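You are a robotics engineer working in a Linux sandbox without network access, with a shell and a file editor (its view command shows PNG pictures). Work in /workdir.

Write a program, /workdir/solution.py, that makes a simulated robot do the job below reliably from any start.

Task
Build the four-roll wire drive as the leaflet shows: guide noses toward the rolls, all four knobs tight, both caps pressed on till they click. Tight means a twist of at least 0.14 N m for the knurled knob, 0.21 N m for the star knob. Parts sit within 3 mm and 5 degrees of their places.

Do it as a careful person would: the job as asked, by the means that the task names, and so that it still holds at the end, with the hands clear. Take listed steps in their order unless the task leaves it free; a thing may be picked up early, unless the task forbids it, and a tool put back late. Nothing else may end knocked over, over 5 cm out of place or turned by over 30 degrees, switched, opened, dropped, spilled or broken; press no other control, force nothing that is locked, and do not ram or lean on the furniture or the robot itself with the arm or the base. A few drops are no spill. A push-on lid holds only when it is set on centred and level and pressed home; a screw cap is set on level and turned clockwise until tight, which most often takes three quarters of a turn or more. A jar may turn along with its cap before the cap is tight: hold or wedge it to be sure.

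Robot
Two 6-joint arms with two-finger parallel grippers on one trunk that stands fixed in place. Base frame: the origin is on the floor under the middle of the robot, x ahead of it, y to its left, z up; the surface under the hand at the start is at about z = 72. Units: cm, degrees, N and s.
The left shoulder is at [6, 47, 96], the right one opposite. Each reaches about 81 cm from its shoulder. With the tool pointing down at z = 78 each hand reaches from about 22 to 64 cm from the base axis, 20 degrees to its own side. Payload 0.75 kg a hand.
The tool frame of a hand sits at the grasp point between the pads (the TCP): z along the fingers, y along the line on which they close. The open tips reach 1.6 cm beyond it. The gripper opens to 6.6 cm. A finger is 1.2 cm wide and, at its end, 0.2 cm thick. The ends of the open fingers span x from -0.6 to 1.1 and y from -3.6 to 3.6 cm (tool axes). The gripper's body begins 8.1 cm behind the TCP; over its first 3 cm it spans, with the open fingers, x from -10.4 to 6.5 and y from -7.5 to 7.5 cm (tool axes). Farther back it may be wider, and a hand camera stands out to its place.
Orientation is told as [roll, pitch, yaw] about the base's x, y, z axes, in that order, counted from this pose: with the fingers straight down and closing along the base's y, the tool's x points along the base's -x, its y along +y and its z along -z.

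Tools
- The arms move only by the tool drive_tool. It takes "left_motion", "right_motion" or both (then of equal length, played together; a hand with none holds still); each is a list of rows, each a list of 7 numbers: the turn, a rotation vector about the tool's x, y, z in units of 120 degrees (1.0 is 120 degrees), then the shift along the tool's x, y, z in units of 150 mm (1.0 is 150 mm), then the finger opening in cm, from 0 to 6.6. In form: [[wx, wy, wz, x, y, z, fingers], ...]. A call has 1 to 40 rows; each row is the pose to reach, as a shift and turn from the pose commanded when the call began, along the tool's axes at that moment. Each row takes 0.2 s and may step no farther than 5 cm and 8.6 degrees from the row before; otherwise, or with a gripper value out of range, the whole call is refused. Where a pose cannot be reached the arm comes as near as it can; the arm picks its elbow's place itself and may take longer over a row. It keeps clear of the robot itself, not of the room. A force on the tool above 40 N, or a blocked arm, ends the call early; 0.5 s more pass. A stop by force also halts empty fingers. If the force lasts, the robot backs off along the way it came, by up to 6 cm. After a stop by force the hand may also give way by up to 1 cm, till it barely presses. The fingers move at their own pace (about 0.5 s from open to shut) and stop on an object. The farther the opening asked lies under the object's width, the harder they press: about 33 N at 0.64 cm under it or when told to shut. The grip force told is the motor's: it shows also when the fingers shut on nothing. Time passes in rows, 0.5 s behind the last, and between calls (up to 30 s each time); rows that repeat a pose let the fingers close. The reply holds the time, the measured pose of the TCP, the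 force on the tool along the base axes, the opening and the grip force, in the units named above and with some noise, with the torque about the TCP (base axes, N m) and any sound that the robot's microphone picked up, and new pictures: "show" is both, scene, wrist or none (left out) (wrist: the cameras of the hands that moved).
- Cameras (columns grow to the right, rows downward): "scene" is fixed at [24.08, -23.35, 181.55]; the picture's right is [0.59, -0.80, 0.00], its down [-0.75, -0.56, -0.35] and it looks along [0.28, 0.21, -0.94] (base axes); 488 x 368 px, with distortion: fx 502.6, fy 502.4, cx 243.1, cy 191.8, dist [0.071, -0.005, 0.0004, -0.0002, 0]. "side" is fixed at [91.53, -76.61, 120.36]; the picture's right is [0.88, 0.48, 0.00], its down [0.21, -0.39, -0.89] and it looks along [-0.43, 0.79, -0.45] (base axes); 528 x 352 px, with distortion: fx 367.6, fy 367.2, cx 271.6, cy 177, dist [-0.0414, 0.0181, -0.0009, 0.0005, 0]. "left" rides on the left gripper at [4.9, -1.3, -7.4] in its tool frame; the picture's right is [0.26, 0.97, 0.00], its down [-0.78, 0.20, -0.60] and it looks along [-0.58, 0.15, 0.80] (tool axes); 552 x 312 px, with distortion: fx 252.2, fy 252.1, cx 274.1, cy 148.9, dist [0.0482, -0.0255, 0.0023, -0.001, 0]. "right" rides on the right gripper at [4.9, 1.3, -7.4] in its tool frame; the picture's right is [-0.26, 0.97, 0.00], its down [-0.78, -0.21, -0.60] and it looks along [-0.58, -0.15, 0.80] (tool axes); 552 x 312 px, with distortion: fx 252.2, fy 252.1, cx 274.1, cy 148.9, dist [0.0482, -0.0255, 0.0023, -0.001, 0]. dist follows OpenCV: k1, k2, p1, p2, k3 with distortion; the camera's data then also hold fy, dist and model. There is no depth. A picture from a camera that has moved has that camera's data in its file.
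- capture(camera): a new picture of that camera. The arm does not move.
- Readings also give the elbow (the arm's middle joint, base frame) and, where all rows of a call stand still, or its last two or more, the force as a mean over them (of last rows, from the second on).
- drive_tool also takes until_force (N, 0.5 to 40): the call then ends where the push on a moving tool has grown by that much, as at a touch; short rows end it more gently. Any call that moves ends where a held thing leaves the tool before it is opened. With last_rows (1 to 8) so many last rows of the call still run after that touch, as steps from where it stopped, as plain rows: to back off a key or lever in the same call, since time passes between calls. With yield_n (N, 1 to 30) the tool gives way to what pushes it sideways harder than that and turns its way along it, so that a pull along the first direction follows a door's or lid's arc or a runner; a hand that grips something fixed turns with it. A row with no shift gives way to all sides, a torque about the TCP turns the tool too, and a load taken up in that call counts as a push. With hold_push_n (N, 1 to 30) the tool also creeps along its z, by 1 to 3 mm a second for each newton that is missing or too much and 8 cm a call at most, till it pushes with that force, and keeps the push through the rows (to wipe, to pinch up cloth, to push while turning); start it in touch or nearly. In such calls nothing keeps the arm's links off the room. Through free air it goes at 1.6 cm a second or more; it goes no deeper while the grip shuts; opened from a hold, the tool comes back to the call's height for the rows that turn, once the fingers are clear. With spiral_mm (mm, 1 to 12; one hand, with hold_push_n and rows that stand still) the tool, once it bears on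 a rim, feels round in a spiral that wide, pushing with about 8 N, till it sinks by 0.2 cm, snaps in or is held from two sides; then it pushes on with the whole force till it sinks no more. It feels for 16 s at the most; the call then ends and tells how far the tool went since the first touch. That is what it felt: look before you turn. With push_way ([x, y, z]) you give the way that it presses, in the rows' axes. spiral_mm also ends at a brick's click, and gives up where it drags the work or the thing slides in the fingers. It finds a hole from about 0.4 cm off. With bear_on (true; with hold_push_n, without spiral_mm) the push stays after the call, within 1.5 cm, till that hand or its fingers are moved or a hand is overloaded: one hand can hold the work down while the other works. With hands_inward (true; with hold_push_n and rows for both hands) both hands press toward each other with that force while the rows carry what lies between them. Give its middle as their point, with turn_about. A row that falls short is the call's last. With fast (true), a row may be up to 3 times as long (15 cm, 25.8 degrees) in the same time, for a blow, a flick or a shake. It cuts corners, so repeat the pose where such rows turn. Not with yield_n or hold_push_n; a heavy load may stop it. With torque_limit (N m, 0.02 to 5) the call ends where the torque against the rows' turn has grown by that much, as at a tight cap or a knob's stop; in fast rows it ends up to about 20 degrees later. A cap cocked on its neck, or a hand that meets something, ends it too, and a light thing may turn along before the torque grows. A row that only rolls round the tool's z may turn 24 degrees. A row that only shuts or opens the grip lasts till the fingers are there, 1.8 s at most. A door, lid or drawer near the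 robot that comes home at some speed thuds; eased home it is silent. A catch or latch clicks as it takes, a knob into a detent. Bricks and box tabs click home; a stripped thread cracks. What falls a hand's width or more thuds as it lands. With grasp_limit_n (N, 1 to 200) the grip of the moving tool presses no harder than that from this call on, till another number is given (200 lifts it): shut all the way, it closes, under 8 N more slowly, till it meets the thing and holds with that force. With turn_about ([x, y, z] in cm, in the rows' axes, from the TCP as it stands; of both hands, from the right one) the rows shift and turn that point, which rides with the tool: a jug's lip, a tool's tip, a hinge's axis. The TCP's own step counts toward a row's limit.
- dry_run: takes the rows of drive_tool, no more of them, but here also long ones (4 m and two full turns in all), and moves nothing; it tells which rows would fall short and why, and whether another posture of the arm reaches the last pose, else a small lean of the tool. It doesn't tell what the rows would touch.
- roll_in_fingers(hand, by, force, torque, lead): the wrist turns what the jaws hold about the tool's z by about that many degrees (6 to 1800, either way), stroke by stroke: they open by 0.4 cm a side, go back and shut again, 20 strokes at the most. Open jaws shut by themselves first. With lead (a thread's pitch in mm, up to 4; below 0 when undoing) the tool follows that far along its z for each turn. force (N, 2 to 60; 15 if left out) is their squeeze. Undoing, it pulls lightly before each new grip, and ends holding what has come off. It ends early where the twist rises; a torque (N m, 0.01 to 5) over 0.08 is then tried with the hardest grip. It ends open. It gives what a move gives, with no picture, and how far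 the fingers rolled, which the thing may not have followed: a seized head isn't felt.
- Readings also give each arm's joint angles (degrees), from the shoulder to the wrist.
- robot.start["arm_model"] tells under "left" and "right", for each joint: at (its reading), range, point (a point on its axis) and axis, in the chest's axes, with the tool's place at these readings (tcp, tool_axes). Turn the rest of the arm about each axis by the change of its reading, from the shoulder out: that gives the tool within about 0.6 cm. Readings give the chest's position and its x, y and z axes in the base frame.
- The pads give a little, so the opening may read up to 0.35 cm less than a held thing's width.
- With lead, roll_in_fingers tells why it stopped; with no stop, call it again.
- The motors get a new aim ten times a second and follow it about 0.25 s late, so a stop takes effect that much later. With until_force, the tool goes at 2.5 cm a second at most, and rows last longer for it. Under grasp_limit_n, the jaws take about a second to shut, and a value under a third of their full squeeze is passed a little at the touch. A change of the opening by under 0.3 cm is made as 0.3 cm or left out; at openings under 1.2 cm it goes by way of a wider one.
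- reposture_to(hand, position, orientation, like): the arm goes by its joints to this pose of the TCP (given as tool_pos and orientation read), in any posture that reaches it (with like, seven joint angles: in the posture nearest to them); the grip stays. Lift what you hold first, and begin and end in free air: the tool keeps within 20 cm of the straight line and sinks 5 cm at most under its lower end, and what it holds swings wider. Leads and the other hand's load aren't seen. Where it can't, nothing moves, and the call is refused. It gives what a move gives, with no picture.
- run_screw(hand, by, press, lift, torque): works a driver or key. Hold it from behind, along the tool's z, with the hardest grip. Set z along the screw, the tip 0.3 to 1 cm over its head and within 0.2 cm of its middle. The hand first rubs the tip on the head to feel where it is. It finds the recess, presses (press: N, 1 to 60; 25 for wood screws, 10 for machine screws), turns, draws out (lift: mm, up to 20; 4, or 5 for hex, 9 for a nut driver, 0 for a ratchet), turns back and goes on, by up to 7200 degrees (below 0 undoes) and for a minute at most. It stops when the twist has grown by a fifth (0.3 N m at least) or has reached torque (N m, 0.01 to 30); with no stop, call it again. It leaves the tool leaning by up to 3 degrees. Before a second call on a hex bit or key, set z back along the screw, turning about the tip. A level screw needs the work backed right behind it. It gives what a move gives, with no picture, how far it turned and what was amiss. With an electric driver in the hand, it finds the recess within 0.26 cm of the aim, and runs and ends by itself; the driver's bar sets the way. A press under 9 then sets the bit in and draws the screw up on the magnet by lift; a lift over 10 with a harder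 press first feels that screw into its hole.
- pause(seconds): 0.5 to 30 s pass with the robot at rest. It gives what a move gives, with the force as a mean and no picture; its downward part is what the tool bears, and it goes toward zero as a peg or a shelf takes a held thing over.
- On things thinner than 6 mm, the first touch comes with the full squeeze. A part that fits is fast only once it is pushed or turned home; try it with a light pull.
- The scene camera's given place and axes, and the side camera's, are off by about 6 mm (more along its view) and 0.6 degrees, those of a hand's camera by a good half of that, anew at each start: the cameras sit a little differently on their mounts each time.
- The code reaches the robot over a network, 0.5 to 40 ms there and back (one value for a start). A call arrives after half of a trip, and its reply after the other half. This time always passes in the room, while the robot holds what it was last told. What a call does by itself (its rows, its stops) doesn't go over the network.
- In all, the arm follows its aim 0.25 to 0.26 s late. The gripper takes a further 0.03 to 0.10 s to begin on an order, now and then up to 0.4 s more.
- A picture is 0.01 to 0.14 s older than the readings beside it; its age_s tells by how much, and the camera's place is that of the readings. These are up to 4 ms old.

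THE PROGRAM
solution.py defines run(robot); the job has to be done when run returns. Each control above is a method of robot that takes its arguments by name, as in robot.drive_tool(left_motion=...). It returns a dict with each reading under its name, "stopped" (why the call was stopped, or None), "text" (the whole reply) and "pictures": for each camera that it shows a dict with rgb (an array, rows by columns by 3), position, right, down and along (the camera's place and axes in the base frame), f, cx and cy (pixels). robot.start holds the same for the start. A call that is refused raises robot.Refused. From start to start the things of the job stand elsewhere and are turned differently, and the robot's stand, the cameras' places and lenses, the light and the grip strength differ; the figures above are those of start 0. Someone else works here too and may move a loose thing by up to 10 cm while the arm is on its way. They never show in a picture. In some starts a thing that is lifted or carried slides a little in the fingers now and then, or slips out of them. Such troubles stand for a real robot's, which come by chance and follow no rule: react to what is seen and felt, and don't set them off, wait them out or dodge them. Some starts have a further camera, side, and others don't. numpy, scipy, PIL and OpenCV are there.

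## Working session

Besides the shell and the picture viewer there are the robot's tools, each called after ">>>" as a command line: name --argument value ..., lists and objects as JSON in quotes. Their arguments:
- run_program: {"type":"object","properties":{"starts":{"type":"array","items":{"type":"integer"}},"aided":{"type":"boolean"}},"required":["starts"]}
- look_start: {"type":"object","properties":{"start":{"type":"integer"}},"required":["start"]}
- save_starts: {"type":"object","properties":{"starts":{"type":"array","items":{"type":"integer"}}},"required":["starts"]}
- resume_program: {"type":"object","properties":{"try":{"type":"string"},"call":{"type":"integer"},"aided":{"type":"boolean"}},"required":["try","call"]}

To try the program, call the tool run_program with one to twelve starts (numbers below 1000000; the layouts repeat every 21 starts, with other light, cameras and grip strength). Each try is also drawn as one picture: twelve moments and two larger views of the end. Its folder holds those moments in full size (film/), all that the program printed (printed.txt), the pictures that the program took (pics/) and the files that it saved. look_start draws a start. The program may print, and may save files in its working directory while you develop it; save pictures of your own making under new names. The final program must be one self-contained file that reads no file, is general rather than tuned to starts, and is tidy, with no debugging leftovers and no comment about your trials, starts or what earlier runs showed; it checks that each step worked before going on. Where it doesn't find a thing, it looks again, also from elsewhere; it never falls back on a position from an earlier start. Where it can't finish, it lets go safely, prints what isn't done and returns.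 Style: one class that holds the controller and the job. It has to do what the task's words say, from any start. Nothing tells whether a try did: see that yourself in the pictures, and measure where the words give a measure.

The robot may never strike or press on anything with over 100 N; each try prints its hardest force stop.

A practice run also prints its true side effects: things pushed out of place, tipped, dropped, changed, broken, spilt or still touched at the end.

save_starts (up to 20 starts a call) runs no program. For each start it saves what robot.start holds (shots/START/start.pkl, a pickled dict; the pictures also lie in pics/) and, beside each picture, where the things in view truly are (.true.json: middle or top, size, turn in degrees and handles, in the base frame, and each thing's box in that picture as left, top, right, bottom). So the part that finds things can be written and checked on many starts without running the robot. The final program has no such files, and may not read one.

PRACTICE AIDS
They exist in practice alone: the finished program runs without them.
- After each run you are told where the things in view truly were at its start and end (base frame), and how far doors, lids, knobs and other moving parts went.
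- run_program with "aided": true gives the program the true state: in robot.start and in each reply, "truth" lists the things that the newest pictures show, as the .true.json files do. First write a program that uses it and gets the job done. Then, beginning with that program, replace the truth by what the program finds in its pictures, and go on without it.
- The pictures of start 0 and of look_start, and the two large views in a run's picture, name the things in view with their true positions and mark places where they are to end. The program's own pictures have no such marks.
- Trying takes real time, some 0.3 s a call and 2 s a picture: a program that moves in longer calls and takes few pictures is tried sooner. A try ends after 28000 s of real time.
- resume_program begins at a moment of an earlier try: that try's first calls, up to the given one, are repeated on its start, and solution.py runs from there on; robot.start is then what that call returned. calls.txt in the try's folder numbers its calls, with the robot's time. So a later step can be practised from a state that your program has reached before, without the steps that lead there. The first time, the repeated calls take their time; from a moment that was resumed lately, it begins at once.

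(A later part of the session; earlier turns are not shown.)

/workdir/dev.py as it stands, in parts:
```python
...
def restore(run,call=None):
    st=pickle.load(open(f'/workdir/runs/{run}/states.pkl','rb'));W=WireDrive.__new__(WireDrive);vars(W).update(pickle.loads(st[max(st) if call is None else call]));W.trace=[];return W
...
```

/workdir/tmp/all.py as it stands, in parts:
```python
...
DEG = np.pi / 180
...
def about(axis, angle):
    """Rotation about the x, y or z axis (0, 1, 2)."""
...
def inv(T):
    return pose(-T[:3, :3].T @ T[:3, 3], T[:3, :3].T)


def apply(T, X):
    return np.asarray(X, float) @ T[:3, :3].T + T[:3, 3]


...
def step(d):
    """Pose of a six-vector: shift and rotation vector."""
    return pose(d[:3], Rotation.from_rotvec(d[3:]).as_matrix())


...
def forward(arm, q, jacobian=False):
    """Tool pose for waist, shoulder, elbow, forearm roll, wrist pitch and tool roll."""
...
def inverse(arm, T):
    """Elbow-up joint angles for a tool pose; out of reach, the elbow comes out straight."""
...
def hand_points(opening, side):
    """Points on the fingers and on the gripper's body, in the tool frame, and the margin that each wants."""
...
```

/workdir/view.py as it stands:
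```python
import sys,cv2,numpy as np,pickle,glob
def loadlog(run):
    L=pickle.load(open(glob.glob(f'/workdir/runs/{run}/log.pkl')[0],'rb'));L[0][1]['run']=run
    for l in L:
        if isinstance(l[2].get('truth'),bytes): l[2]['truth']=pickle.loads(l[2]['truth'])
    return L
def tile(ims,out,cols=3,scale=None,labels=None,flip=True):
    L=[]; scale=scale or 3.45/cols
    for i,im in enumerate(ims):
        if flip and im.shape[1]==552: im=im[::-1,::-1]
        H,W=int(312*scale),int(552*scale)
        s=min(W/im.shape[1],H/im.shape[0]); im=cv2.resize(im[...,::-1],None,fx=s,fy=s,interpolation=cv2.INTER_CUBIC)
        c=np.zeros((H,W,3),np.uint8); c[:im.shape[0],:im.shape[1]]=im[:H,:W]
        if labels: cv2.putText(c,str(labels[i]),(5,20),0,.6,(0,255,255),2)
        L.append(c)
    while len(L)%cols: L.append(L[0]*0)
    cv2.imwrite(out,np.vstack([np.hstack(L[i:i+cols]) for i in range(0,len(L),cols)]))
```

```bash
cd /workdir && cat src/g_job.py | tail -n +381; cat src/x_dev.py; cat exp39.py; cat t112.py
```

```text
            spots = spots[np.argsort(np.linalg.norm(spots[:, :2] - (38, 4 * arm.side), axis=1))[:40:4]]
            turns = range(0, 360, 20) if KINDS[name].period or not upright(level) else (0,)
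            seat = self.best_seat(arm, [grounded(name, flat(*spot, turn * DEG) @ level)
                                        for spot in spots for turn in turns], -np.inf)
        self.make_room(arm)
        self.reach(arm, lifted(seat @ inv(arm.held), 1.2))
        self.lower(arm, seat, -.5)
        self.let_go(arm, grounded(name, at_rest(name, part.T)))

    def seek_hole(self, arm):
        """Feel round under a light push. The search has to end in a stop, which alone tells where the command is."""
        way = forward(arm, arm.command)[:3, :3].T @ -UP
        self.send(arm, [arm.command] * 2, hold_push_n=6, push_way=way.tolist(), spiral_mm=3)
        if not self.reply['stopped']:
            self.slide(arm, self.tool(arm), lifted(self.tool(arm), -1), 12, until_force=1)

    def sink(self, arm, seat, point, drop, swing):
        """Lower the held part a little while the wrist alone draws one of its points over the seat and stirs it."""
        tool, J = self.tool(arm), forward(arm, arm.q, True)[1][:, 3:5]
        levers = J[:2] + np.cross(J[3:].T, apply(arm.part.T, point) - tool[:3, 3]).T[:2]
        miss = (apply(arm.part.T, point) - apply(seat, point))[:2]
        rows = np.arange(1, 41 if swing else 4)[:, None]
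        track = -miss * max(1 - .05 / np.linalg.norm(miss), 0) * np.minimum(rows / 2, 1)
        stir = swing * np.sin(2 * np.pi * rows / (8, 10)) / np.linalg.norm(levers, axis=0)
        self.slide(arm, tool, lifted(tool, -drop), len(rows), np.linalg.solve(levers, track.T).T + stir)

    def feel_in(self, arm, seat, aside):
        """Come down over the seat and sink onto it. Where the part bears, it is stirred and then led in a spiral."""
        name = arm.part.kind
        depth = THREADS[name][0] if name in THREADS else CAP_REST if name == 'cap' else 0.
        point = np.array([(STUD_X + PIN_X) / 2 - AXLE_X if name == 'arm' else 0, 0, 0])
        outward, along = (about(2, a)[:, 0] for a in (self.bearing(arm, seat[:3, 3]), heading_of(self.tool(arm))))
        aim = pose(aside * along - .04 * outward) @ seat  # a part that bears is pushed outward
        self.hover(arm, lifted(aim @ inv(arm.held), KINDS[name].entry + .4), apply(arm.held, point), .1)
        stalls, load, idle = 0, 0., self.reply[arm.name + '_force'][2]
        for _ in range(20):
            before = self.height(arm, seat)
            if stalls == 0:
                self.sink(arm, aim, point, min(.35 if name == 'arm' else .5, before - depth + .25), 0)
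            elif stalls < 3 or name == 'arm':
                self.sink(arm, aim, point, np.clip((2.5 - load) / 6, -.3, .3), .12 + .04 * stalls)
            else:
                self.seek_hole(arm)
            height, load = self.height(arm, seat), self.reply[arm.name + '_force'][2] - idle
            miss = np.linalg.norm((apply(arm.part.T, point) - apply(seat, point))[:2])
            say('  h', stalls, sh(inv(seat) @ arm.part.T), '%.2f' % miss, self.reply[arm.name + '_force'], '%.1f' % load)
            if height < depth + (.17 if stalls else .1) or miss > .6:
                return miss < .45
            stalls = stalls + 1 if before - height < (.25 if load > 3 else .12) else 0
            if stalls > 4:
                break
        return False

    def insert(self, arm, goal):
        """Bring the held part onto its seat, lining it up anew whenever it does not go on; the seat is returned."""
        part, name, seat, least = arm.part, arm.part.kind, None, -.45
        for attempt, aside in enumerate((0, 0, .12, -.12, 0, .2, -.2)):
            if seat is None:
                seat = self.best_seat(arm, [goal], least)
                if seat is None:
                    break
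                self.make_room(arm)
                self.stage = 'over ' + name
                self.reach(arm, lifted(seat @ inv(arm.held), KINDS[name].entry + 1.))
            views = self.both_views(arm)
            if not self.measure_hold(arm, views, attempt > 0):
                break
            if name in ('press', 'cap'):
                seat = self.on_axle(seat, 'arm' if name == 'press' else 'press', views)
            merit = self.rate(arm, [seat @ inv(arm.held)], arm.width + .5, self.obstacles(part))[0]
            if merit < least:
                seat = None
                continue
            least = max(least, min(merit - .2, 0))
            self.stage = 'insert ' + name
            if self.feel_in(arm, seat, aside) and self.secure(arm, seat) or not self.draw_off(arm, seat):
                say('seated', attempt, sh(inv(seat) @ part.T), truth_near(self, seat))
                return seat
        raise RuntimeError('it did not go onto its place')

    def draw_off(self, arm, seat):
        """Lift the held part straight off its seat; False if it holds fast there."""
        self.relax(arm)
        rise = KINDS[arm.part.kind].entry + 1. - self.height(arm, seat)
        return not self.clicked(arm.part) and self.glide(arm, lifted(self.tool(arm), rise), until_force=22)

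    def secure(self, arm, seat):
        """Before the fingers open: a cap has to click, a knob to take on its thread, and a pressure arm, which can
        pivot in the fingers unfelt, to be seen on its seat."""
        if arm.part.kind == 'cap':
            return self.press_home(arm)
        if arm.part.kind == 'arm':
            seen = self.measure_hold(arm, self.both_views(arm), True)
            say('home', seen, sh(inv(seat) @ arm.part.T))
            return seen and (np.abs(gap(seat, arm.part.T)) < spread(.3, 4)).all()
        return arm.part.kind not in THREADS or self.start_thread(arm, seat)

    # ------------------------------------------------------------ the caps

    def clicked(self, part):
        return part.kind == 'cap' and ('snap' in self.sounds or 'click' in self.sounds)

    def press_home(self, arm):
        """Press the cap straight down, harder step by step, till it clicks; between tries it may level itself."""
        for _ in range(3):
            for _ in range(16):
                felt = np.array(self.reply.get(arm.name + '_mean force', self.reply[arm.name + '_force']))
                say('push', felt, arm.part.T[:3, 3])
                if self.clicked(arm.part) or np.linalg.norm(felt) > 32:
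                    break
                torques = forward(arm, arm.q, True)[1][:3].T @ np.r_[.5 * felt[:2], -3.] / 100
                self.send(arm, [arm.command + GIVE * torques] * 2)
            self.relax(arm)
            if self.clicked(arm.part):
                return True
            self.send(arm, [arm.command] * 4, [arm.width + .7] * 2 + [0] * 2)
        return False

    # ------------------------------------------------------------ the knobs

    def start_thread(self, arm, seat):
        """Give the held knob a first turn and try it with a light pull."""
        axis, tool, arm.trim = pose(seat[:3, 3]), self.tool(arm), np.zeros(6)

        def at(angle, dz):
            return axis @ flat(0, 0, dz, angle * DEG) @ inv(axis) @ tool

        angles = np.arange(-20, 21, 4)
        merits = self.rate(arm, [at(a, 0) for a in angles], arm.width, self.obstacles(arm.part), 1.)
        first, *_, last = angles[(merits > min(merits[5] - .2, 0)) | (np.abs(angles) < 5)]
        turn = [at(a, -.3) for a in np.r_[last * ease(4), last + (first - last) * ease(8)]]
        self.follow(arm, [joints_for(arm, T) for T in turn])
        before = arm.part.T[2, 3]
        self.follow(arm, [joints_for(arm, at(first, dz)) for dz in (.2, .4, .6, .6)])
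        rise = arm.part.T[2, 3] - before
        self.follow(arm, [joints_for(arm, at(first, dz)) for dz in (.3, 0, -.1)])
        say('thread', first, last, 'rise %.2f' % rise)
        return rise < .3

    def twist(self, arm, axis):
        """Torque on the hand about an upright axis, in N m."""
        lever = (self.tool(arm)[:3, 3] - axis) / 100
        return self.reply[arm.name + '_torque'][2] + np.cross(lever, self.reply[arm.name + '_force'])[2]

    def tighten(self, part):
        """Run a knob down its thread stroke by stroke, then nip it up in small steps till the twist is high enough."""
        plan, (rest, pitch, tight) = self.plan_strokes(part), THREADS[part.kind]
        arm, axis, shape = plan.arm, part.T[:3, 3], KINDS[part.kind]
        say('strokes', arm.name, plan.tilt / DEG, plan.middle / DEG, plan.half / DEG)

        def at(angle):
            hold = grasp(part.kind, plan.middle + angle, plan.tilt)[0]
            return pose(axis + UP * max(rest - part.turns * pitch, .1)) @ hold

        def position():
            return wrap(heading_of(self.tool(arm)) - plan.middle)

        def sweep(end):
            start = position()
            angles = start + (end - start) * glide_in(int(abs(end - start) / (6 * DEG)) + 2)
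            return [joints_for(arm, at(angle)) for angle in angles]

        def take_hold(angle):
            path = [arm.q] + sweep(angle)
            self.follow(arm, path + path[-1:] * 2, [shape.width + 1.] * (len(path) + 1) + [0])
            if arm.width < shape.width - .6:
                raise RuntimeError('the fingers missed it')
            return position()

        def nip():
            """Turn on in small steps; returns the highest twist that two steps in a row have shown."""
            half, twists = min(plan.half, 14 * DEG), [0.]
            for angle in np.arange(take_hold(half), -half, -1.5 * DEG):
                self.follow(arm, [joints_for(arm, at(angle))] * 2)
                twists.append(self.twist(arm, axis) - np.median(idle))
                say(' nip %.1f %.1f twist %.2f idle %.2f' % (angle / DEG, position() / DEG, twists[-1], np.median(idle)), truth_near(self, part.T))
                if np.mean(twists[-2:]) > tight + .1 or twists[-1] > tight + .25:
                    break
            return np.convolve(twists, (.5, .5)).max()

        self.make_room(arm)
        self.reach(arm, lifted(at(0), shape.height + .3), grips=shape.width + 1.)
        miss = self.hover(arm, lifted(at(0), shape.height), np.zeros(3), .15, 2)
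        self.slide(arm, lifted(at(0), shape.height + miss[2]), at(0))
        arm.trim, idle, gained, margin = np.zeros(6), [.1], 0., .12
        while gained < tight + margin:
            if part.turns > 12:
                raise RuntimeError('it turns without getting tight')
            start = take_hold(plan.half)
            free = self.follow(arm, sweep(-plan.half), torque_limit=tight + .11)
            part.turns += max(start - position(), 10 * DEG) / (2 * np.pi)
            say('stroke', free, 'turns %.2f' % part.turns, 'twist %.2f' % self.twist(arm, axis), self.reply[arm.name + '_force'], arm.width, truth_near(self, part.T))
            if free and self.twist(arm, axis) < np.median(idle) + tight:
                idle.append(self.twist(arm, axis))
            else:
                gained, margin = max(gained, nip()), max(margin - .02, .04)
        nip()  # the twist is read with much noise, so it gets a last nip on top
        self.fingers(arm, shape.width + 1.)
        say('opened', truth_near(self, part.T))
        self.follow(arm, sweep(0))
        self.glide(arm, lifted(self.tool(arm), shape.height + 1.5))
        say('risen', truth_near(self, part.T))

    # ------------------------------------------------------------ the job

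    def confirm(self, arm, part):
        """Whether a part that has been let go is seen on its seat, at the first or at a second look."""
        for second in (False, True):
            headings = heading_of(self.tool(arm)) + np.array([0, 30, -30]) * DEG
            views = [self.anchor(self.overlook(arm, part.T, headings))] if second else self.both_views(arm)[::-1]
            fit = self.find_part(part, views, 6)
            say('confirm', second, round(fit.share, 2), fit.count, sh(inv(part.T) @ fit.T), truth_near(self, part.T))
            if fit.share > .56 and np.abs(gap(part.T, fit.T)[:3]).max() < .3:
                return True
        return False

    def place(self, name, goal):
        """Fetch a part and leave it on its seat; one that is not seen to sit there is taken up and set again."""
        arm = self.fetch(name, goal)
        part = arm.part
        for attempt in range(3):
            seat, tool, width = self.insert(arm, goal), self.tool(arm), arm.width
            self.stage = 'release ' + name
            self.let_go(arm, seat)
            if name in THREADS or name == 'cap' or self.confirm(arm, part):
                break
            if attempt == 2:
                print(f'{NAMES[name]}: felt to be seated, but not seen clearly')
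                break
            self.stage = 'regrip ' + name
            self.reach(arm, lifted(tool, KINDS[name].height + 1.), grips=width + 1.1)
            self.grip(arm, part, tool, width + .15)
            self.draw_off(arm, seat)
        part.placed = True
        return part

    def upset_guide(self):
        """A guide that is no longer seen on its seat, if there is one. They stand loose, so a touch can upset them."""
        doubtful, shares = [p for p in self.parts if p.placed and p.kind in GUIDES], {name: [.7] for name in GUIDES}
        self.stage = 'guides'
        for side in (0, -45, 45, -80, 80, 20):
            if doubtful:
                middle = pose(np.mean([part.T[:3, 3] for part in doubtful], 0))
                view = self.anchor(self.look_askance(self.nearer_arm(middle), middle, side))
            for part in doubtful:
                fit = fit_pose([self.among(view, part)], part_model(part.kind, False), part.T, spread(.06, 1), (3, 2))
                shares[part.kind] += [fit.share] * (fit.count >= 20)
                say('guide', side, part.kind, '%.2f' % fit.share, fit.count)
            doubtful = [part for part in doubtful if max(shares[part.kind]) < .72]
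        return next((part for part in doubtful if np.mean(shares[part.kind]) < .6), None)

    def mount(self):
        """The next step of the leaflet, begun anew after any setback. A guide that it upsets is to be set again."""
        (name, slot), part, patience = self.steps[0], None, 12
        if not self.last_places:
            self.reference = self.scene()
        while patience > 0:
            try:
                self.empty_hands()
                part = part or self.place(name, self.plate @ pose(slot))
                if name in THREADS:
                    self.stage = 'tighten ' + name
                    self.tighten(part)
                guide = self.upset_guide()
                say('DONE', name, self.reply['time'])
                self.steps.pop(0)
                if guide:
                    print(f'{NAMES[guide.kind]}: it is no longer on its seat')
                    say('UPSET', guide.kind)
                    self.forget(guide)
                    self.steps.insert(0, STEPS[GUIDES.index(guide.kind)])
                return True
            except (RuntimeError, LookupError, ValueError, self.robot.Refused) as setback:
                print(f'{NAMES[name]}: {setback}')
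                say('SETBACK', name, setback)
                self.stage = 'recover ' + name
                patience -= 4 if isinstance(setback, LookupError) else 1
        return False

    def empty_hands(self):
        """Put down what a hand still holds, and lift the fingers clear."""
        for arm in self.arms:
            if arm.part:
                self.put_down(arm, [])
            elif not arm.parked:
                self.fingers(arm, max(arm.grip, arm.width + .8))
                tool = self.tool(arm)
                self.glide(arm, lifted(tool, np.clip(CARRY_HEIGHT - self.lowest(arm, tool), 0, 5)))

    def withdraw(self):
        """Leave both hands empty and clear of the work."""
        for _ in range(3):
            try:
                self.empty_hands()
                for arm in self.arms:
                    self.park(arm)
                return
            except (RuntimeError, ValueError, self.robot.Refused) as setback:
                print(f'Withdrawing: {setback}')

    def build(self):
        """The whole job. Whatever ends it, the hands let go and what is not done is told."""
        try:
            self.set_up()
            for _ in range(len(STEPS) + 6):
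                if not (self.steps and self.mount()):
                    break
        except Exception as trouble:
            print(f'Giving up: {trouble!r}')
            say(__import__('traceback').format_exc())
        self.withdraw()
        left = ', '.join(NAMES[name] for name, _ in self.steps)
        print(f'Not done: {left}' if left else 'The wire drive is built.')


import os, pickle, base64, zlib
np.set_printoptions(precision=2,suppress=True,linewidth=220,floatmode='fixed')
def say(*a):
    if 'TAP' in globals():
        with open('say.txt','a') as f: print('[%d %.0fs]'%(len(TAP.log)-1,TAP.W.reply['time']),*a,file=f)
    else: print(*a)
def extra(W): return [l for l in W.reply['text'].split('\n') if not l.startswith(('left_','right_','time','chest','truth')) and 'joints allow' not in l]
def truth_near(W,T): return [(t['name'][:7],t['centre'],t['yaw'],t['tilt']) for t in W.reply.get('truth',[]) if np.hypot(*(t['centre'][:2]-T[:2,3]))<4.5 and abs(t['foot_top_z'][0]-T[2,3]-.4)<.9]
def truth_of(W,p): return [(t['centre'],t['tilt']) for t in W.reply.get('truth',[]) if KIND[t['name']]==p.kind and np.hypot(*(t['centre'][:2]-p.T[:2,3]))<5]
KIND={'motor pinion':'pinion','inlet wire guide':'inlet','middle wire guide':'middle','outlet wire guide':'outlet','drive gear':'gear','drive roll':'drive','pressure arm':'arm','pressure roll':'press','knurled knob':'knurl','star knob':'star','axle cap':'cap'}
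def truepose(t):
    k=KIND[t['name']];T=flat(*t['centre'][:2],t['foot_top_z'][0],(t['yaw']+90)*DEG)
    return T@pose({'inlet':(0,.65,0),'outlet':(0,-.65,0),'arm':(-3.45,0,0)}.get(k,(0,0,0)))
def sh(T): return np.r_[T[:3,3],Rotation.from_matrix(T[:3,:3]).as_euler('xyz',degrees=True)]
class Tap:
    def __init__(s,robot): s._r=robot;s.start=robot.start;s.Refused=robot.Refused;s.log=[('old',{},{},None)]*globals().get('CALL0',0)+[('start',{},robot.start,None)];s.W=None;s.truth={};s.states={}
    def __getattr__(s,name):
        f=getattr(s._r,name)
        def call(**k):
            W=s.W
            if s.log[-1][2].get('pictures') or name=='capture' or k.get('show'): s.states.setdefault(len(s.log)-1,s.state())
            o=f(**k);slim=dict(o,text='\n'.join(extra(SimpleNamespace(reply=o))),pictures={c:{a:b for a,b in p.items() if a!='rgb'} for c,p in (o.get('pictures') or {}).items()})
            for c,p in (o.get('pictures') or {}).items(): os.makedirs('my',exist_ok=True);cv2.imwrite(f'my/{len(s.log):03d}_{c}.png',np.uint8(p['rgb'])[...,::-1])
            if 'truth' in o: slim['truth']=pickle.dumps(o['truth'])
            s.log.append((name,{a:np.float32(b) if 'motion' in a else b for a,b in k.items()},slim,dict(cal=W.calibration.copy(),parts=[(p.kind,p.T.copy()) for p in W.parts],held=[a.part and (a.part.kind,a.held.copy()) for a in W.arms],cmd=[a.command.copy() for a in W.arms],way=[a.way.copy() for a in W.arms],note=getattr(W,'stage',''))))
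            if 'heard' in o.get('text',''): say('HEARD',[l for l in o['text'].split('\n') if 'heard' in l])
            if o.get('stopped') or 'out of reach' in o.get('text','') : say('STOPPED',o.get('stopped'),[l for l in o['text'].split('\n') if 'reach' in l])
            return o
        return call
    def state(s): return pickle.dumps({k:v for k,v in vars(s.W).items() if k not in ('robot','reply','trace','reference') and not callable(v)})
    def mark(s,label=''):
        s.states[len(s.log)-1]=s.state();print('== mark',len(s.log)-1,label,'t',s.W.reply['time'])
    def save(s): pickle.dump(s.log,open('log.pkl','wb'));pickle.dump(s.states,open('states.pkl','wb'))
def begin(robot,state=None):
    R=globals()['TAP']=Tap(robot)
    if state is None: W=WireDrive(R)
    else:
        W=WireDrive.__new__(WireDrive);vars(W).update(pickle.loads(zlib.decompress(base64.b64decode(state))));W.robot=R;W.reply=robot.start;W.trace=[]
    R.W=W;return R,W
def run(robot):
    R,W=begin(robot,globals().get('STATE'))
    try: experiment(R,W)
    except Exception:
        import traceback;print(traceback.format_exc())
    R.mark('end');R.save()
def experiment(R,W): W.build()
def experiment(R,W):
    W.note(R.pause(seconds=.5))
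    for a in W.arms: a.command=a.q-W.sag(a,a.q);a.way=np.zeros(6);a.trim=np.zeros(6);a.parked=False;a.grip=6.6
    W.parts=[p for p in W.parts if p.kind!='outlet'];W.steps=list(STEPS[2:]);W.reference=W.scene();W.last_places=[np.array([33.,3.])]
    say('RESULT',W.mount())
    W.withdraw()
import sys,dev,glob,os,re
from dev import *
dev.say=lambda *a:None
def pts(arm,q):
    T=forward(arm,q);w=T[:3,3]-arm.links[-1]*T[:3,2];e=arm.shoulder+about(2,q[0])@about(1,q[1])[:,0]*arm.links[1]
    H=apply(T,hand_points(6.6,arm.side)[0]);h=H[np.hypot(*H[:,:2].T).argmin()];return T,w,e,h
for f in sorted(glob.glob('runs/0[23]*/say.txt')):
    ls=[l for l in open(f) if "robot's body" in l]
    if not ls: continue
    run=f.split('/')[1]
    try: L=loadlog(run);W=restore(run)
    except Exception as e: print(run,e);continue
    for l in ls[:4]:
        i=int(l[1:].split()[0]);name='left' if 'left hand' in l else 'right';arm=getattr(W,name)
        q=inverse(arm,read_pose(L[i][2],name));T,w,e,h=pts(arm,q)
        print(run,i,L[i][3]['note'],name,'q',(q/DEG).round(),'tcp',T[:3,3].round(1),'wrist',w.round(1),'r %.1f'%np.hypot(*w[:2]),'hand',h.round(1),'r %.1f'%np.hypot(*h[:2]),re.findall(r'short by [^)]*',l)[0])
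```

```bash
cd /workdir && cat src/a_geom.py; grep -n "def hand_points" -A25 src/c_shape.py
```

```text
"""Builds the four-roll wire drive with two soft arms and their hand cameras."""
from collections import Counter
from types import SimpleNamespace

import cv2
import numpy as np
from scipy.optimize import least_squares
from scipy.spatial import ConvexHull
from scipy.spatial.distance import cdist
from scipy.spatial.transform import Rotation

DEG = np.pi / 180
UP = np.array([0, 0, 1.])
DOWN_AXES = np.diag([-1., 1, -1])
LINK_TO_TOOL = np.array([[0, 0, 1.], [0, 1, 0], [-1, 0, 0]])
TABLE = 72.


# ---------------------------------------------------------------- poses and arm kinematics

def about(axis, angle):
    """Rotation about the x, y or z axis (0, 1, 2)."""
    i, j = (axis + 1) % 3, (axis + 2) % 3
    R = np.eye(3)
    R[i, i] = R[j, j] = np.cos(angle)
    R[j, i] = np.sin(angle)
    R[i, j] = -R[j, i]
    return R


def pose(p=(0, 0, 0), R=None):
    T = np.eye(4)
    T[:3, 3] = p
    if R is not None:
        T[:3, :3] = R
    return T


def flat(x, y, z, yaw=0.):
    return pose((x, y, z), about(2, yaw))


def inv(T):
    return pose(-T[:3, :3].T @ T[:3, 3], T[:3, :3].T)


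def apply(T, X):
    return np.asarray(X, float) @ T[:3, :3].T + T[:3, 3]


def lifted(T, dz):
    return pose((0, 0, dz)) @ T


def step(d):
    """Pose of a six-vector: shift and rotation vector."""
    return pose(d[:3], Rotation.from_rotvec(d[3:]).as_matrix())


def gap(A, B):
    """Six-vector from pose A to pose B, in A's axes."""
    D = inv(A) @ B
    return np.r_[D[:3, 3], Rotation.from_matrix(D[:3, :3]).as_rotvec()]


def blend(A, B, t):
    return A @ step(gap(A, B) * t)


def yaw_of(T):
    return np.arctan2(T[1, 0] - T[0, 1], T[0, 0] + T[1, 1])


def wrap(angle, period=2 * np.pi):
    return (angle + period / 2) % period - period / 2


def hand_axes(heading, tilt):
    """Tool axes with the fingers closing level and leaning forward along the heading."""
    return about(2, heading) @ about(1, -tilt) @ DOWN_AXES


def heading_of(tool):
    return np.arctan2(-tool[0, 1], tool[1, 1])


def forward(arm, q, jacobian=False):
    """Tool pose for waist, shoulder, elbow, forearm roll, wrist pitch and tool roll."""
    R, p, axes, points = np.eye(3), arm.shoulder, [], []
    for axis, angle, length in zip((2, 1, 1, 0, 1, 0), q, arm.links):
        axes.append(R[:, axis])
        points.append(p)
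        R = R @ about(axis, angle)
        p = p + R[:, 0] * length
    T = pose(p, R @ LINK_TO_TOOL)
    if not jacobian:
        return T
    return T, np.vstack([np.cross(axes, p - np.array(points)).T, np.transpose(axes)])


def inverse(arm, T):
    """Elbow-up joint angles for a tool pose; out of reach, the elbow comes out straight."""
    _, upper, fore, _, _, hand = arm.links
    d = T[:3, 3] - hand * T[:3, 2] - arm.shoulder
    D = np.linalg.norm(d)
    waist = np.arctan2(d[1], d[0])
    elbow = np.arccos(np.clip((D * D - upper ** 2 - fore ** 2) / (2 * upper * fore), -1, 1))
    shoulder = -np.arcsin(d[2] / D) - np.arctan2(fore * np.sin(elbow), upper + fore * np.cos(elbow))
    M = (about(2, waist) @ about(1, shoulder + elbow)).T @ T[:3, :3] @ LINK_TO_TOOL.T
    return np.array([waist, shoulder, elbow, np.arctan2(M[1, 0], -M[2, 0]),
                     np.arccos(np.clip(M[0, 0], -1, 1)), np.arctan2(M[0, 1], M[0, 2])])


def tool_at(arm, q):
    """Where the tool truly is at the joint readings q."""
    return pose(arm.shift) @ forward(arm, q + arm.offset)


def joints_for(arm, T):
    """Joint readings at which the tool truly is at the pose T."""
    return inverse(arm, pose(-arm.shift) @ T) - arm.offset


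def reach_margin(q):
    """Degrees that the joints keep from their limits and from the wrist's singularity."""
    _, shoulder, elbow, roll, pitch, twist = q / DEG
    return min(-9.5 - shoulder, (elbow - 8) / 2, (pitch - 12) / 2, (120 - pitch) / 2, 150 - elbow,
               (150 - abs(roll)) / 4, (170 - abs(twist)) / 4)


def read_pose(reply, name):
    R = Rotation.from_euler('xyz', reply[name + '_orientation'], degrees=True).as_matrix()
    return pose(reply[name + '_tool_pos'], R @ DOWN_AXES)


def ease(n):
    t = np.arange(1, n + 1) / n
    return t * t * (3 - 2 * t)


def glide_in(n):
    """Even steps from 0 to 1, with the first and the last at half their length."""
    return np.minimum((np.arange(n) + .5) / (n - 1), 1)
271:def hand_points(opening, side):
272-    """Points on the fingers and on the gripper's body, in the tool frame, and the margin that each wants."""
273-    fingers = []
274-    for z in (1.6, 1.2, .7, .1, -.7, -1.7, -3, -4.3, -6):
275-        far, near, inner, outer = (np.interp(-z, -FINGER[:, 0], column) for column in FINGER[:, 1:].T)
276-        fingers += [(x, s * (opening / 2 + y), z) for x in np.linspace(far, near, 4) for y in (inner, outer)
277-                    for s in (-1, 1)]
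278-    body = [np.stack(np.meshgrid(*ticks), -1).reshape(-1, 3) for ticks in (
279-        ((-3, 0, 3), np.linspace(-7.5, 7.5, 9), (-8.1, -11)),
280-        ((-10.4, -8, -5.5), (-2.5, 0, 2.5), (-8.1, -11)),
281-        ((3.8, 6.5), np.array([-1.5, 0, 1.5]) - 1.3 * side, (-6.7, -8.5, -11)),
282-        ((-3.5, 3.5), (-3.5, 0, 3.5), (-14, -18, -22)))]
283-    points = np.vstack([fingers, *body])
284-    return points, np.interp(-points[:, 2], (-1.6, 8), (0, .5))
285-
286-
287-def grasp(name, heading, tilt):
288-    """Tool pose in a part's frame that holds it at the fingertips, whose lowest corner lies near its axis,
289-    and the width between the pads. A guide may also be taken from end to end."""
290-    R, behind = hand_axes(heading, tilt), np.interp(tilt / DEG, (0, 15, 30, 48), (.48, .25, .05, -.15))
291-    if name == 'star':  # it may lie at the end of the reach
292-        behind += np.interp(tilt / DEG, (36, 45), (0, .35))
293-    corner = np.array([-behind * np.cos(heading), -behind * np.sin(heading), KINDS[name].low])
294-    width = KINDS[name].width
295-    if name in GUIDES and abs(np.cos(heading)) > .7:
296-        corner[1] += .65 * NOSE[name]
```

```bash
cd /workdir && python t112.py 2>&1 | tail -40; cat dev.py | head -60; cat t111.py
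```

```text
026_start13 111 relay middle right q [ 73.00 -33.00  64.00 -40.00  74.00 -64.00] tcp [32.10 -4.40 81.60] wrist [21.10  2.00 97.10] r 21.2 hand [16.00  0.70 96.60] r 16.0 short by 1.5 cm and 0.0 degrees
026_start13 112 relay middle right q [ 73.00 -34.00  65.00 -40.00  74.00 -65.00] tcp [32.00 -4.80 81.90] wrist [21.00  1.80 97.30] r 21.1 hand [15.90  0.40 96.80] r 15.9 short by 1.3 cm and 0.0 degrees
027_start6 793 recover star right q [ 75.00 -20.00  62.00 -51.00  86.00 138.00] tcp [31.90 -9.10 75.90] wrist [19.00  2.20 86.10] r 19.1 hand [14.00  1.80 84.20] r 14.1 short by 0.4 cm and 0.0 degrees
028_start21 76 pick inlet left q [ -74.00  -36.00   94.00  106.00   29.00 -136.00] tcp [29.50 -0.40 74.90] wrist [17.40  8.00 88.40] r 19.1 hand [12.20  7.40 87.10] r 14.2 short by 0.3 cm and 0.0 degrees
028_start21 132 pick inlet left q [ -74.00  -36.00   94.00  104.00   29.00 -136.00] tcp [29.60 -0.10 75.00] wrist [17.40  8.10 88.50] r 19.2 hand [12.30  7.30 87.30] r 14.3 short by 0.6 cm and 0.0 degrees
029_start45 429 relay knurl left q [ -79.00  -20.00   55.00   63.00   51.00 -107.00] tcp [30.70 -9.20 76.70] wrist [16.00 -5.50 89.70] r 16.9 hand [13.00 -1.30 88.20] r 13.1 short by 0.7 cm and 0.0 degrees
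029_start45 430 relay knurl left q [ -79.00  -20.00   55.00   62.00   51.00 -106.00] tcp [30.60 -8.90 76.60] wrist [15.90 -5.40 89.60] r 16.8 hand [12.90 -1.20 88.30] r 13.0 short by 1.1 cm and 0.0 degrees
029_start46 656 rescue cap left q [-81.00 -19.00  34.00  27.00  58.00 -64.00] tcp [ 23.60 -15.30  80.80] wrist [ 14.90 -10.20  98.00] r 18.1 hand [13.10 -5.20 98.00] r 14.0 short by 1.2 cm and 0.0 degrees
029_start46 657 rescue cap left q [-81.00 -19.00  33.00  26.00  60.00 -63.00] tcp [ 23.40 -15.00  80.80] wrist [ 15.00 -10.30  98.40] r 18.2 hand [13.20 -5.30 98.50] r 14.2 short by 1.8 cm and 0.0 degrees
029_start46 702 rescue cap left q [-81.00 -19.00  33.00  27.00  58.00 -64.00] tcp [ 23.40 -15.40  80.90] wrist [ 14.90 -10.30  98.20] r 18.1 hand [13.00 -5.30 98.10] r 14.1 short by 1.4 cm and 0.0 degrees
029_start46 703 rescue cap left q [-81.00 -19.00  34.00  27.00  58.00 -63.00] tcp [ 23.40 -15.00  80.80] wrist [ 14.90 -10.20  98.30] r 18.0 hand [11.40 -8.20 98.30] r 14.0 short by 1.5 cm and 0.0 degrees
029_start48 332 recover arm right q [ 79.00 -22.00  60.00 -54.00  93.00 134.00] tcp [30.30 -7.10 80.20] wrist [16.00  3.90 88.80] r 16.5 hand [11.20  3.00 86.60] r 11.6 short by 0.8 cm and 0.0 degrees
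029_start48 333 recover arm right q [ 79.00 -23.00  60.00 -54.00  93.00 132.00] tcp [30.10 -6.70 81.10] wrist [15.70  4.10 89.60] r 16.2 hand [10.90  3.20 87.50] r 11.4 short by 0.4 cm and 0.0 degrees
036_start82 222 pick drive right q [ 70.00 -28.00  64.00   1.00  28.00   3.00] tcp [26.60  9.60 75.10] wrist [23.60  1.20 92.90] r 23.6 hand [16.90  5.40 83.80] r 17.8 short by 0.5 cm and 0.0 degrees
039_start109 154 pick outlet right q [  69.00  -27.00   55.00  -16.00   53.00 -112.00] tcp [30.60  4.50 76.50] wrist [25.40  3.00 95.70] r 25.6 hand [17.90  2.10 84.30] r 18.0 short by 0.6 cm and 1.0 degrees
039_start109 155 pick outlet right q [  73.00  -31.00   61.00  -20.00   51.00 -108.00] tcp [27.50  4.40 77.50] wrist [21.50  2.70 96.50] r 21.7 hand [14.00  3.90 84.70] r 14.5 short by 0.4 cm and 0.0 degrees
import glob
open('/workdir/tmp/all.py','w').write(''.join(open(f).read() for f in sorted(glob.glob('/workdir/src/[a-x]_*.py'))))
exec(compile(open('/workdir/tmp/all.py').read(),'/workdir/tmp/all.py','exec'))
from view import *
def restore(run,call=None):
    st=pickle.load(open(f'/workdir/runs/{run}/states.pkl','rb'));W=WireDrive.__new__(WireDrive);vars(W).update(pickle.loads(st[max(st) if call is None else call]));W.trace=[];return W
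def getview(W,L,i,name=None):
    o=L[i][2];name=name or [k for k in o['pictures'] if k in('left','right')][0];a=getattr(W,name)
    j=i
    while name+'_width' not in L[j][2]: j-=1
    if 'rgb' not in o['pictures'][name]: o=dict(o,pictures={name:dict(o['pictures'][name],rgb=cv2.imread(f'/workdir/runs/{L[0][1]["run"]}/my/{i:03d}_{name}.png')[...,::-1])})
    a.width=L[j][2][name+'_width'];a.part=None;return W.look(a,o['pictures'][name])
def draw(v,items,s=3,crop=None):
    im=cv2.resize(v.rgb.astype(np.uint8),None,fx=s,fy=s,interpolation=cv2.INTER_CUBIC)
    for model,T,col in items:
        E=visible_edges(v,model,T)
        if not len(E): continue
        u,t,n=edge_pixels(v,E,T)
        for a,b in zip(u,t):
            a=(a+.5)*s-.5;cv2.line(im,tuple(((a-b*2)*16).astype(int).tolist()),tuple(((a+b*2)*16).astype(int).tolist()),col,1,cv2.LINE_AA,4)
    if crop is not None:
        c=(project(v,crop[0])*s).astype(int);r=crop[1];im=np.pad(im,((r,r),(r,r),(0,0)));c=np.clip(c,0,v.size*s).astype(int);im=im[c[1]:c[1]+2*r,c[0]:c[0]+2*r]
    return np.ascontiguousarray(im[::-1,::-1])
def grid(ims,cols,out='/workdir/tmp/a.png',labels=None):
    ims=[im.copy() for im in ims]
    for i,im in enumerate(ims):
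        if labels: cv2.putText(im,str(labels[i]),(5,20),0,.6,(255,255,0),2)
    while len(ims)%cols: ims.append(ims[0]*0)
    cv2.imwrite(out,np.vstack([np.hstack(ims[i:i+cols]) for i in range(0,len(ims),cols)])[...,::-1])
def at_call(run,L,i):
    """state as it was right after the picture call i, before evaluation as far as logged"""
    st=pickle.load(open(f'/workdir/runs/{run}/states.pkl','rb'));W=WireDrive.__new__(WireDrive);vars(W).update(pickle.loads(st[max(k for k in st if k<i)]));W.reply={}
    for a in W.arms:
        j=i
        while a.name+'_width' not in L[j][2]: j-=1
        a.q=inverse(a,read_pose(L[j][2],a.name));a.width=L[j][2][a.name+'_width']
        if a.part: a.part.T=W.tool(a)@a.held
    return W
def pic(L,i):
    o=L[i][2];name=[k for k in o['pictures'] if k in('left','right')][0];p=o['pictures'][name]
    return name,p if 'rgb' in p else dict(p,rgb=cv2.imread(f'/workdir/runs/{L[0][1]["run"]}/my/{i:03d}_{name}.png')[...,::-1])
def views_at(W,L,calls): return [W.look(getattr(W,n),p) for n,p in (pic(L,i) for i in calls)]
import sys,dev
from dev import *
dev.say=lambda *a:None
W=restore('036_start76');W.parts=[]
for a in W.arms: a.part=None
for P in ((29.2,5.3),(26,0),(24,8),(32,0),(30,15),(22,25),(22,40)):
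  T=flat(*P,TABLE)
  for arm in W.arms:
    s=''
    for side,st in ((-45,-6),(45,-6),(0,18),(-80,18),(80,18)):
        hs=W.bearing(arm,T[:3,3])+side*DEG*np.array([1,.7,.4])
        poses=[W.viewpoint(arm,apply(T,UP),h,t*DEG,d) for h in hs for t in range(st,49,6) for d in (16,19)]
        m=W.rate(arm,poses,6.6,W.obstacles());i=np.argmax(np.minimum(m,.6));X=poses[i]
        s+=' | %d: %.2f w%.0f'%(side,m[i],np.hypot(*(X[:2,3]-arm.links[-1]*X[:2,2])))
    print(P,arm.name,s)
```

```bash
cd /workdir && ls runs | tail -20; cat runs/039*/say.txt | cut -c1-260 | head -60; cat runs/037_start109/printed.txt | head -40
```

```text
036_start82
036_start83
036_start84
036_start85
036_start86
036_start87
037_start109
037_start110
037_start111
037_start112
037_start113
037_start114
037_start115
037_start116
037_start117
037_start118
037_start119
037_start120
038_start109
039_start109
[147 489s] survey right [25.90  0.74 90.86] 18 [0.69]
[149 500s] examine outlet [-0.98 -0.21  0.00] lead 0.37 share 0.84 like 0.63 [([29.2, 5.3, 72.6], 90)]
[150 512s] examine outlet [-0.98 -0.21  0.00] lead 0.74 share 0.89 like 0.56 [([29.2, 5.3, 72.6], 90)]
[153 534s] first 0.93 55 0.6 [0.03 0.03 0.17 0.90 0.00 0.00]
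[153 534s] plan outlet right relay tip 0.16 0.21
[154 534s] STOPPED None ["right hand out of reach, approached as far as the arm can: row 4 (row 4: the arm would meet the robot's body; short by 0.6 cm and 1.0 degrees)"]
[155 536s] STOPPED None ["right hand out of reach, approached as far as the arm can: row 20 (row 20: the arm would meet the robot's body; short by 0.4 cm and 0.0 degrees)"]
[155 540s] SETBACK outlet the hand was stopped on its way
[158 546s] first 0.93 55 0.58 [ 0.14 -0.01 -0.05 -0.32  0.00  0.00]
[158 546s] plan outlet right relay tip 0.21 0.05
[159 554s] second 0.89 108 [ 0.03 -0.03 -0.03  0.33  0.00  0.00]
[160 556s]    hover [-0.31 -0.35 -0.68]
[161 558s]    hover [0.17 0.05 0.07]
[162 560s]    hover [-0.02 -0.03  0.02]
[163 561s] down miss [-0.12 -0.24 -0.25]
[164 562s] width 2.5 23.8 [-0.15 -0.20 -0.27]
[164 562s] seat merit 0.94
[167 575s]   h 0.26 [ 0.15  0.13 -0.62 -0.22 -1.06 -0.48] [-1.5, -2.6, 1.1]
[168 576s]   h -0.35 [-0.04  0.12 -0.58 -0.21 -0.96 -0.48] [-3.2, -3.4, 2.6]
[169 577s]   h -0.54 [-0.06  0.14 -0.43 -0.18 -0.56 -0.51] [-3.7, -4.9, 8.9]
[171 580s] release 5.1499999999999995 [ 0.05  0.08 -0.01]
[173 585s] examine outlet [0.50 0.87 0.00] lead 0.43 share 0.88 like 0.44 [([38.1, -3.6, 72.6], 90)]
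[174 596s] examine outlet [0.50 0.87 0.00] lead 0.73 share 0.79 like 0.51 [([38.1, -3.6, 72.6], 90)]
[176 614s] first 0.96 55 0.55 [-0.16 -0.18  0.08 -0.59  0.00  0.00]
[176 614s] plan outlet left relay tip 0.12 0.05
[177 622s] second 0.85 115 [ 0.20  0.03 -0.09 -0.16  0.00  0.00]
[178 624s]    hover [ 0.20  0.11 -0.00]
[179 625s]    hover [ 0.12 -0.09  0.29]
[180 627s]    hover [0.08 0.02 0.01]
[181 629s] down miss [-0.05  0.27 -0.30]
[182 630s] width 2.5 23.8 [-0.02  0.25 -0.29]
[182 630s] seat merit 0.86
[185 641s]   h 0.73 [ 0.68 -0.20  0.01 -0.01  0.02  0.02] [0.3, -0.5, 0.3]
[186 642s]   h 0.18 [ 0.10 -0.18 -0.12  0.03 -0.27 -0.09] [0.5, 1.1, 2.3]
[187 643s]   h -0.40 [ 0.06 -0.19 -0.03  0.07 -0.07 -0.19] [-3.3, 4.6, 8.3]
[189 645s] release 5.1499999999999995 [ 0.12 -0.13 -0.02]
[191 650s] examine outlet [ 0.50 -0.87  0.00] lead 0.20 share 0.90 like 0.62 [([33.1, 0.6, 72.6], 90)]
[192 661s] examine outlet [ 0.50 -0.87  0.00] lead 0.42 share 0.71 like 0.47 [([33.1, 0.6, 72.6], 90)]
[194 680s] first 0.79 55 0.59 [ 0.06  0.08 -0.01  0.46  0.00  0.00]
[194 680s] plan outlet right relay tip 0.58 0.69
[195 686s] second 0.86 110 [ 0.14  0.02  0.08 -0.27  0.00  0.00]
[196 688s]    hover [-0.13 -0.06 -0.23]
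[197 690s]    hover [-0.08 -0.08  0.03]
[198 691s] down miss [-0.10 -0.04  0.01]
[199 692s] width 3.4 24.6 [-0.07  0.09 -0.01]
[199 692s] seat merit 0.98
[202 706s]   h 0.45 [-0.11 -0.25  0.55 -0.23  0.16 -0.13] [-2.3, -0.6, 1.5]
[203 707s]   h 0.05 [-0.12 -0.23  0.04 -0.15  0.25 -0.08] [-2.8, -1.9, 0.9]
[204 708s]   h -0.46 [-0.07 -0.19 -0.00 -0.13  0.45 -0.18] [-5.3, -3.7, 9.2]
[206 710s] release 6.049999999999999 [ 0.00 -0.02 -0.01]
[208 715s] examine outlet [0.00 0.00 1.00] lead 0.18 share 0.84 like 0.57 [([30.9, -19.4, 73.3], 0)]
[209 725s] examine outlet [0.00 0.00 1.00] lead 0.52 share 0.88 like 0.52 [([30.9, -19.4, 73.3], 0)]
[210 731s] first 0.88 48 0.51 [-0.02  0.10 -0.20  0.00  0.00 -0.15]
[210 731s] nose 2.50
[210 731s] plan outlet right   1.07 1.07
[211 732s] second 0.9 96 [-0.02 -0.01  0.06  0.00  0.00 -0.17]
[212 734s]    hover [-0.01 -0.07 -0.09]
[213 736s] down miss [-0.20 -0.08 -0.04]
[214 737s] width 1.11 24.1 [-0.17  0.06 -0.02]
[214 737s] seat merit 1.00
inlet guide: it slipped out of the fingers
outlet guide: it slipped out of the fingers
outlet guide: the hand was stopped on its way
outlet guide: the hand was stopped on its way
outlet guide: the hand was stopped on its way
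outlet guide: the hand was stopped on its way
outlet guide: the hand was stopped on its way
outlet guide: the hand was stopped on its way
outlet guide: the hand was stopped on its way
outlet guide: the hand was stopped on its way
outlet guide: the hand was stopped on its way
outlet guide: the hand was stopped on its way
outlet guide: the hand was stopped on its way
Not done: outlet guide, motor pinion, drive gear, drive gear, drive roll, drive roll, knurled knob, knurled knob, pressure arm, pressure arm, star knob, star knob, pressure roll, pressure roll, axle cap, axle cap
```

```bash
cd /workdir && cat > t113.py <<'E'
import sys,dev,glob,os,re
from dev import *
dev.say=lambda *a:None
for run,calls in (('039_start109',(154,155)),('036_start82',(222,)),('026_start13',(111,112)),('028_start21',(76,)),('027_start6',(793,))):
    L=loadlog(run);W=restore(run)
    for i in calls:
        name,k,o,st=L[i];an=[a for a in k if 'motion' in a][0][:-7];arm=getattr(W,an)
        q0=st['cmd'][an=='right'];O=forward(arm,q0)
        print(run,i,an,len(k[an+'_motion']),o['text'][:300])
        for n,r in enumerate(k[an+'_motion']):
            T=O@step(np.r_[r[3:6]*15,r[:3]*120*DEG]);q=inverse(arm,T);w=T[:3,3]-arm.links[-1]*T[:3,2]
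            H=apply(T,hand_points(6.6,arm.side)[0]);h=H[np.hypot(*H[:,:2].T).argmin()]
            e=arm.shoulder+about(2,q[0])@about(1,q[1])[:,0]*arm.links[1]
            row=int(re.findall(r'row (\d+)',o['text'])[0])
            if abs(n+1-row)<3 or n==len(k[an+'_motion'])-1: print('  ',n+1,T[:3,3].round(1),'w',w.round(1),'%.1f'%np.hypot(*w[:2]),'h',h.round(1),'%.1f'%np.hypot(*h[:2]),'loc',apply(inv(T),h).round(1),'e',e.round(0))
        print('   end',o[an+'_tool_pos'])
E
python t113.py
```

```text
039_start109 154 right 5 right hand out of reach, approached as far as the arm can: row 4 (row 4: the arm would meet the robot's body; short by 0.6 cm and 1.0 degrees)
   2 [31.60  5.40 79.70] w [28.20  3.90 99.40] 28.5 h [19.60  2.80 88.70] 19.8 loc [-10.40  -0.00 -11.00] e [ 17.00 -22.00 110.00]
   3 [30.30  5.30 78.40] w [25.50  3.40 97.70] 25.8 h [17.80  2.50 86.40] 18.0 loc [-10.40  -0.00 -11.00] e [ 16.00 -22.00 110.00]
   4 [29.30  5.20 77.20] w [23.30  3.00 96.20] 23.5 h [16.30  2.30 84.50] 16.4 loc [-10.40  -0.00 -11.00] e [ 15.00 -22.00 111.00]
   5 [28.80  5.10 76.80] w [22.40  2.90 95.60] 22.6 h [15.60  2.20 83.70] 15.8 loc [-10.40  -0.00 -11.00] e [ 14.00 -22.00 111.00]
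   end [30.65, 4.5, 76.52]
039_start109 155 right 23 right hand out of reach, approached as far as the arm can: row 20 (row 20: the arm would meet the robot's body; short by 0.4 cm and 0.0 degrees)
   18 [28.60  4.70 81.60] w [ 22.40   2.80 100.50] 22.6 h [15.50  1.90 88.70] 15.6 loc [-10.40   0.00 -11.00] e [ 14.00 -23.00 113.00]
   19 [28.60  4.70 79.80] w [22.40  2.80 98.70] 22.6 h [15.50  1.90 86.80] 15.7 loc [-10.40  -0.00 -11.00] e [ 14.00 -22.00 112.00]
   20 [28.70  4.70 78.20] w [22.40  2.80 97.10] 22.6 h [15.60  1.90 85.20] 15.7 loc [-10.40  -0.00 -11.00] e [ 14.00 -22.00 112.00]
   21 [28.70  4.70 76.90] w [22.40  2.90 95.70] 22.6 h [15.60  1.90 83.90] 15.7 loc [-10.40   0.00 -11.00] e [ 14.00 -22.00 111.00]
   22 [28.90  5.30 76.50] w [22.50  3.10 95.30] 22.7 h [15.70  2.30 83.40] 15.9 loc [-10.40   0.00 -11.00] e [ 14.00 -21.00 111.00]
   23 [28.90  5.30 76.10] w [22.50  3.10 94.90] 22.7 h [15.70  2.30 83.00] 15.9 loc [-10.40   0.00 -11.00] e [ 14.00 -21.00 110.00]
   end [27.54, 4.44, 77.52]
036_start82 222 right 6 right hand out of reach, approached as far as the arm can: row 6 (row 6: the arm would meet the robot's body; short by 0.5 cm and 0.0 degrees)
   4 [26.50 10.40 76.20] w [23.40  1.50 93.80] 23.4 h [16.80  6.00 84.70] 17.8 loc [  3.00   7.50 -11.00] e [ 15.00 -22.00 111.00]
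   5 [26.50 10.40 75.90] w [23.40  1.50 93.50] 23.4 h [16.80  6.00 84.40] 17.8 loc [  3.00   7.50 -11.00] e [ 15.00 -22.00 111.00]
   6 [26.50 10.40 75.60] w [23.40  1.50 93.20] 23.4 h [16.80  6.00 84.20] 17.8 loc [  3.00   7.50 -11.00] e [ 15.00 -22.00 110.00]
   end [26.55, 9.59, 75.06]
026_start13 111 right 12 right hand out of reach, approached as far as the arm can: row 8 (row 8: the arm would meet the robot's body; short by 1.5 cm and 0.0 degrees)
   6 [32.10 -4.20 83.90] w [20.90  2.00 99.30] 21.0 h [15.80  0.70 98.70] 15.8 loc [ -3.50   3.50 -22.00] e [ 13.00 -23.00 114.00]
   7 [32.00 -4.10 82.40] w [20.90  2.00 97.80] 21.0 h [15.80  0.70 97.20] 15.8 loc [ -3.50   3.50 -22.00] e [ 13.00 -23.00 113.00]
   8 [32.00 -4.10 80.60] w [20.90  2.10 96.00] 21.0 h [15.80  0.70 95.50] 15.8 loc [ -3.50   3.50 -22.00] e [ 14.00 -22.00 112.00]
   9 [32.10 -3.70 79.10] w [21.00  2.30 94.60] 21.1 h [15.80  0.90 94.00] 15.9 loc [ -3.50   3.50 -22.00] e [ 14.00 -22.00 111.00]
   10 [32.10 -3.70 77.60] w [21.00  2.30 93.10] 21.1 h [15.80  0.90 92.50] 15.9 loc [ -3.50   3.50 -22.00] e [ 14.00 -21.00 110.00]
   12 [32.10 -3.70 76.10] w [21.00  2.30 91.60] 21.1 h [15.80  1.00 91.00] 15.9 loc [ -3.50   3.50 -22.00] e [ 14.00 -21.00 109.00]
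   end [32.07, -4.36, 81.65]
026_start13 112 right 19 right hand out of reach, approached as far as the arm can: row 14 (row 14: the arm would meet the robot's body; short by 1.3 cm and 0.0 degrees)
   12 [32.30 -4.30 85.40] w [ 21.10   1.90 100.70] 21.2 h [ 16.00   0.60 100.20] 16.0 loc [ -3.50   3.50 -22.00] e [ 13.00 -24.00 114.00]
   13 [32.30 -4.30 83.60] w [21.10  2.00 98.90] 21.2 h [16.00  0.60 98.40] 16.0 loc [ -3.50   3.50 -22.00] e [ 13.00 -23.00 114.00]
   14 [32.20 -4.30 81.70] w [21.10  2.00 97.10] 21.2 h [16.00  0.60 96.60] 16.0 loc [ -3.50   3.50 -22.00] e [ 14.00 -23.00 113.00]
   15 [32.20 -4.20 79.90] w [21.20  2.00 95.30] 21.2 h [16.00  0.70 94.80] 16.0 loc [ -3.50   3.50 -22.00] e [ 14.00 -22.00 112.00]
   16 [32.30 -3.90 78.60] w [21.20  2.20 94.10] 21.3 h [16.10  0.90 93.50] 16.1 loc [ -3.50   3.50 -22.00] e [ 14.00 -22.00 111.00]
   19 [32.30 -3.80 76.10] w [21.20  2.20 91.60] 21.3 h [16.10  0.90 91.00] 16.1 loc [ -3.50   3.50 -22.00] e [ 14.00 -21.00 109.00]
   end [32.02, -4.77, 81.93]
028_start21 76 left 6 left hand out of reach, approached as far as the arm can: row 6 (row 6: the arm would meet the robot's body; short by 0.3 cm and 0.0 degrees)
   4 [30.00 -0.80 76.00] w [17.70  7.80 89.20] 19.3 h [12.60  7.10 87.90] 14.4 loc [  3.50  -3.50 -22.00] e [ 13.00  23.00 114.00]
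   5 [30.00 -0.80 75.60] w [17.70  7.80 88.80] 19.3 h [12.60  7.00 87.50] 14.4 loc [  3.50  -3.50 -22.00] e [ 13.00  23.00 114.00]
   6 [30.00 -0.80 75.30] w [17.70  7.80 88.50] 19.3 h [12.60  7.00 87.20] 14.4 loc [  3.50  -3.50 -22.00] e [ 13.00  23.00 114.00]
   end [29.52, -0.38, 74.92]
027_start6 793 right 3 right hand out of reach, approached as far as the arm can: row 3 (row 3: the arm would meet the robot's body; short by 0.4 cm and 0.0 degrees)
   1 [32.00 -8.30 76.40] w [18.90  2.60 86.70] 19.0 h [13.90  2.30 84.60] 14.1 loc [  3.50  -3.50 -22.00] e [ 13.00 -19.00 106.00]
   2 [32.00 -8.30 76.20] w [18.90  2.60 86.50] 19.0 h [13.90  2.30 84.50] 14.1 loc [  3.50  -3.50 -22.00] e [ 13.00 -19.00 106.00]
   3 [32.00 -8.30 76.10] w [18.90  2.60 86.30] 19.0 h [13.90  2.30 84.30] 14.1 loc [  3.50  -3.50 -22.00] e [ 13.00 -19.00 106.00]
   end [31.94, -9.05, 75.89]
```

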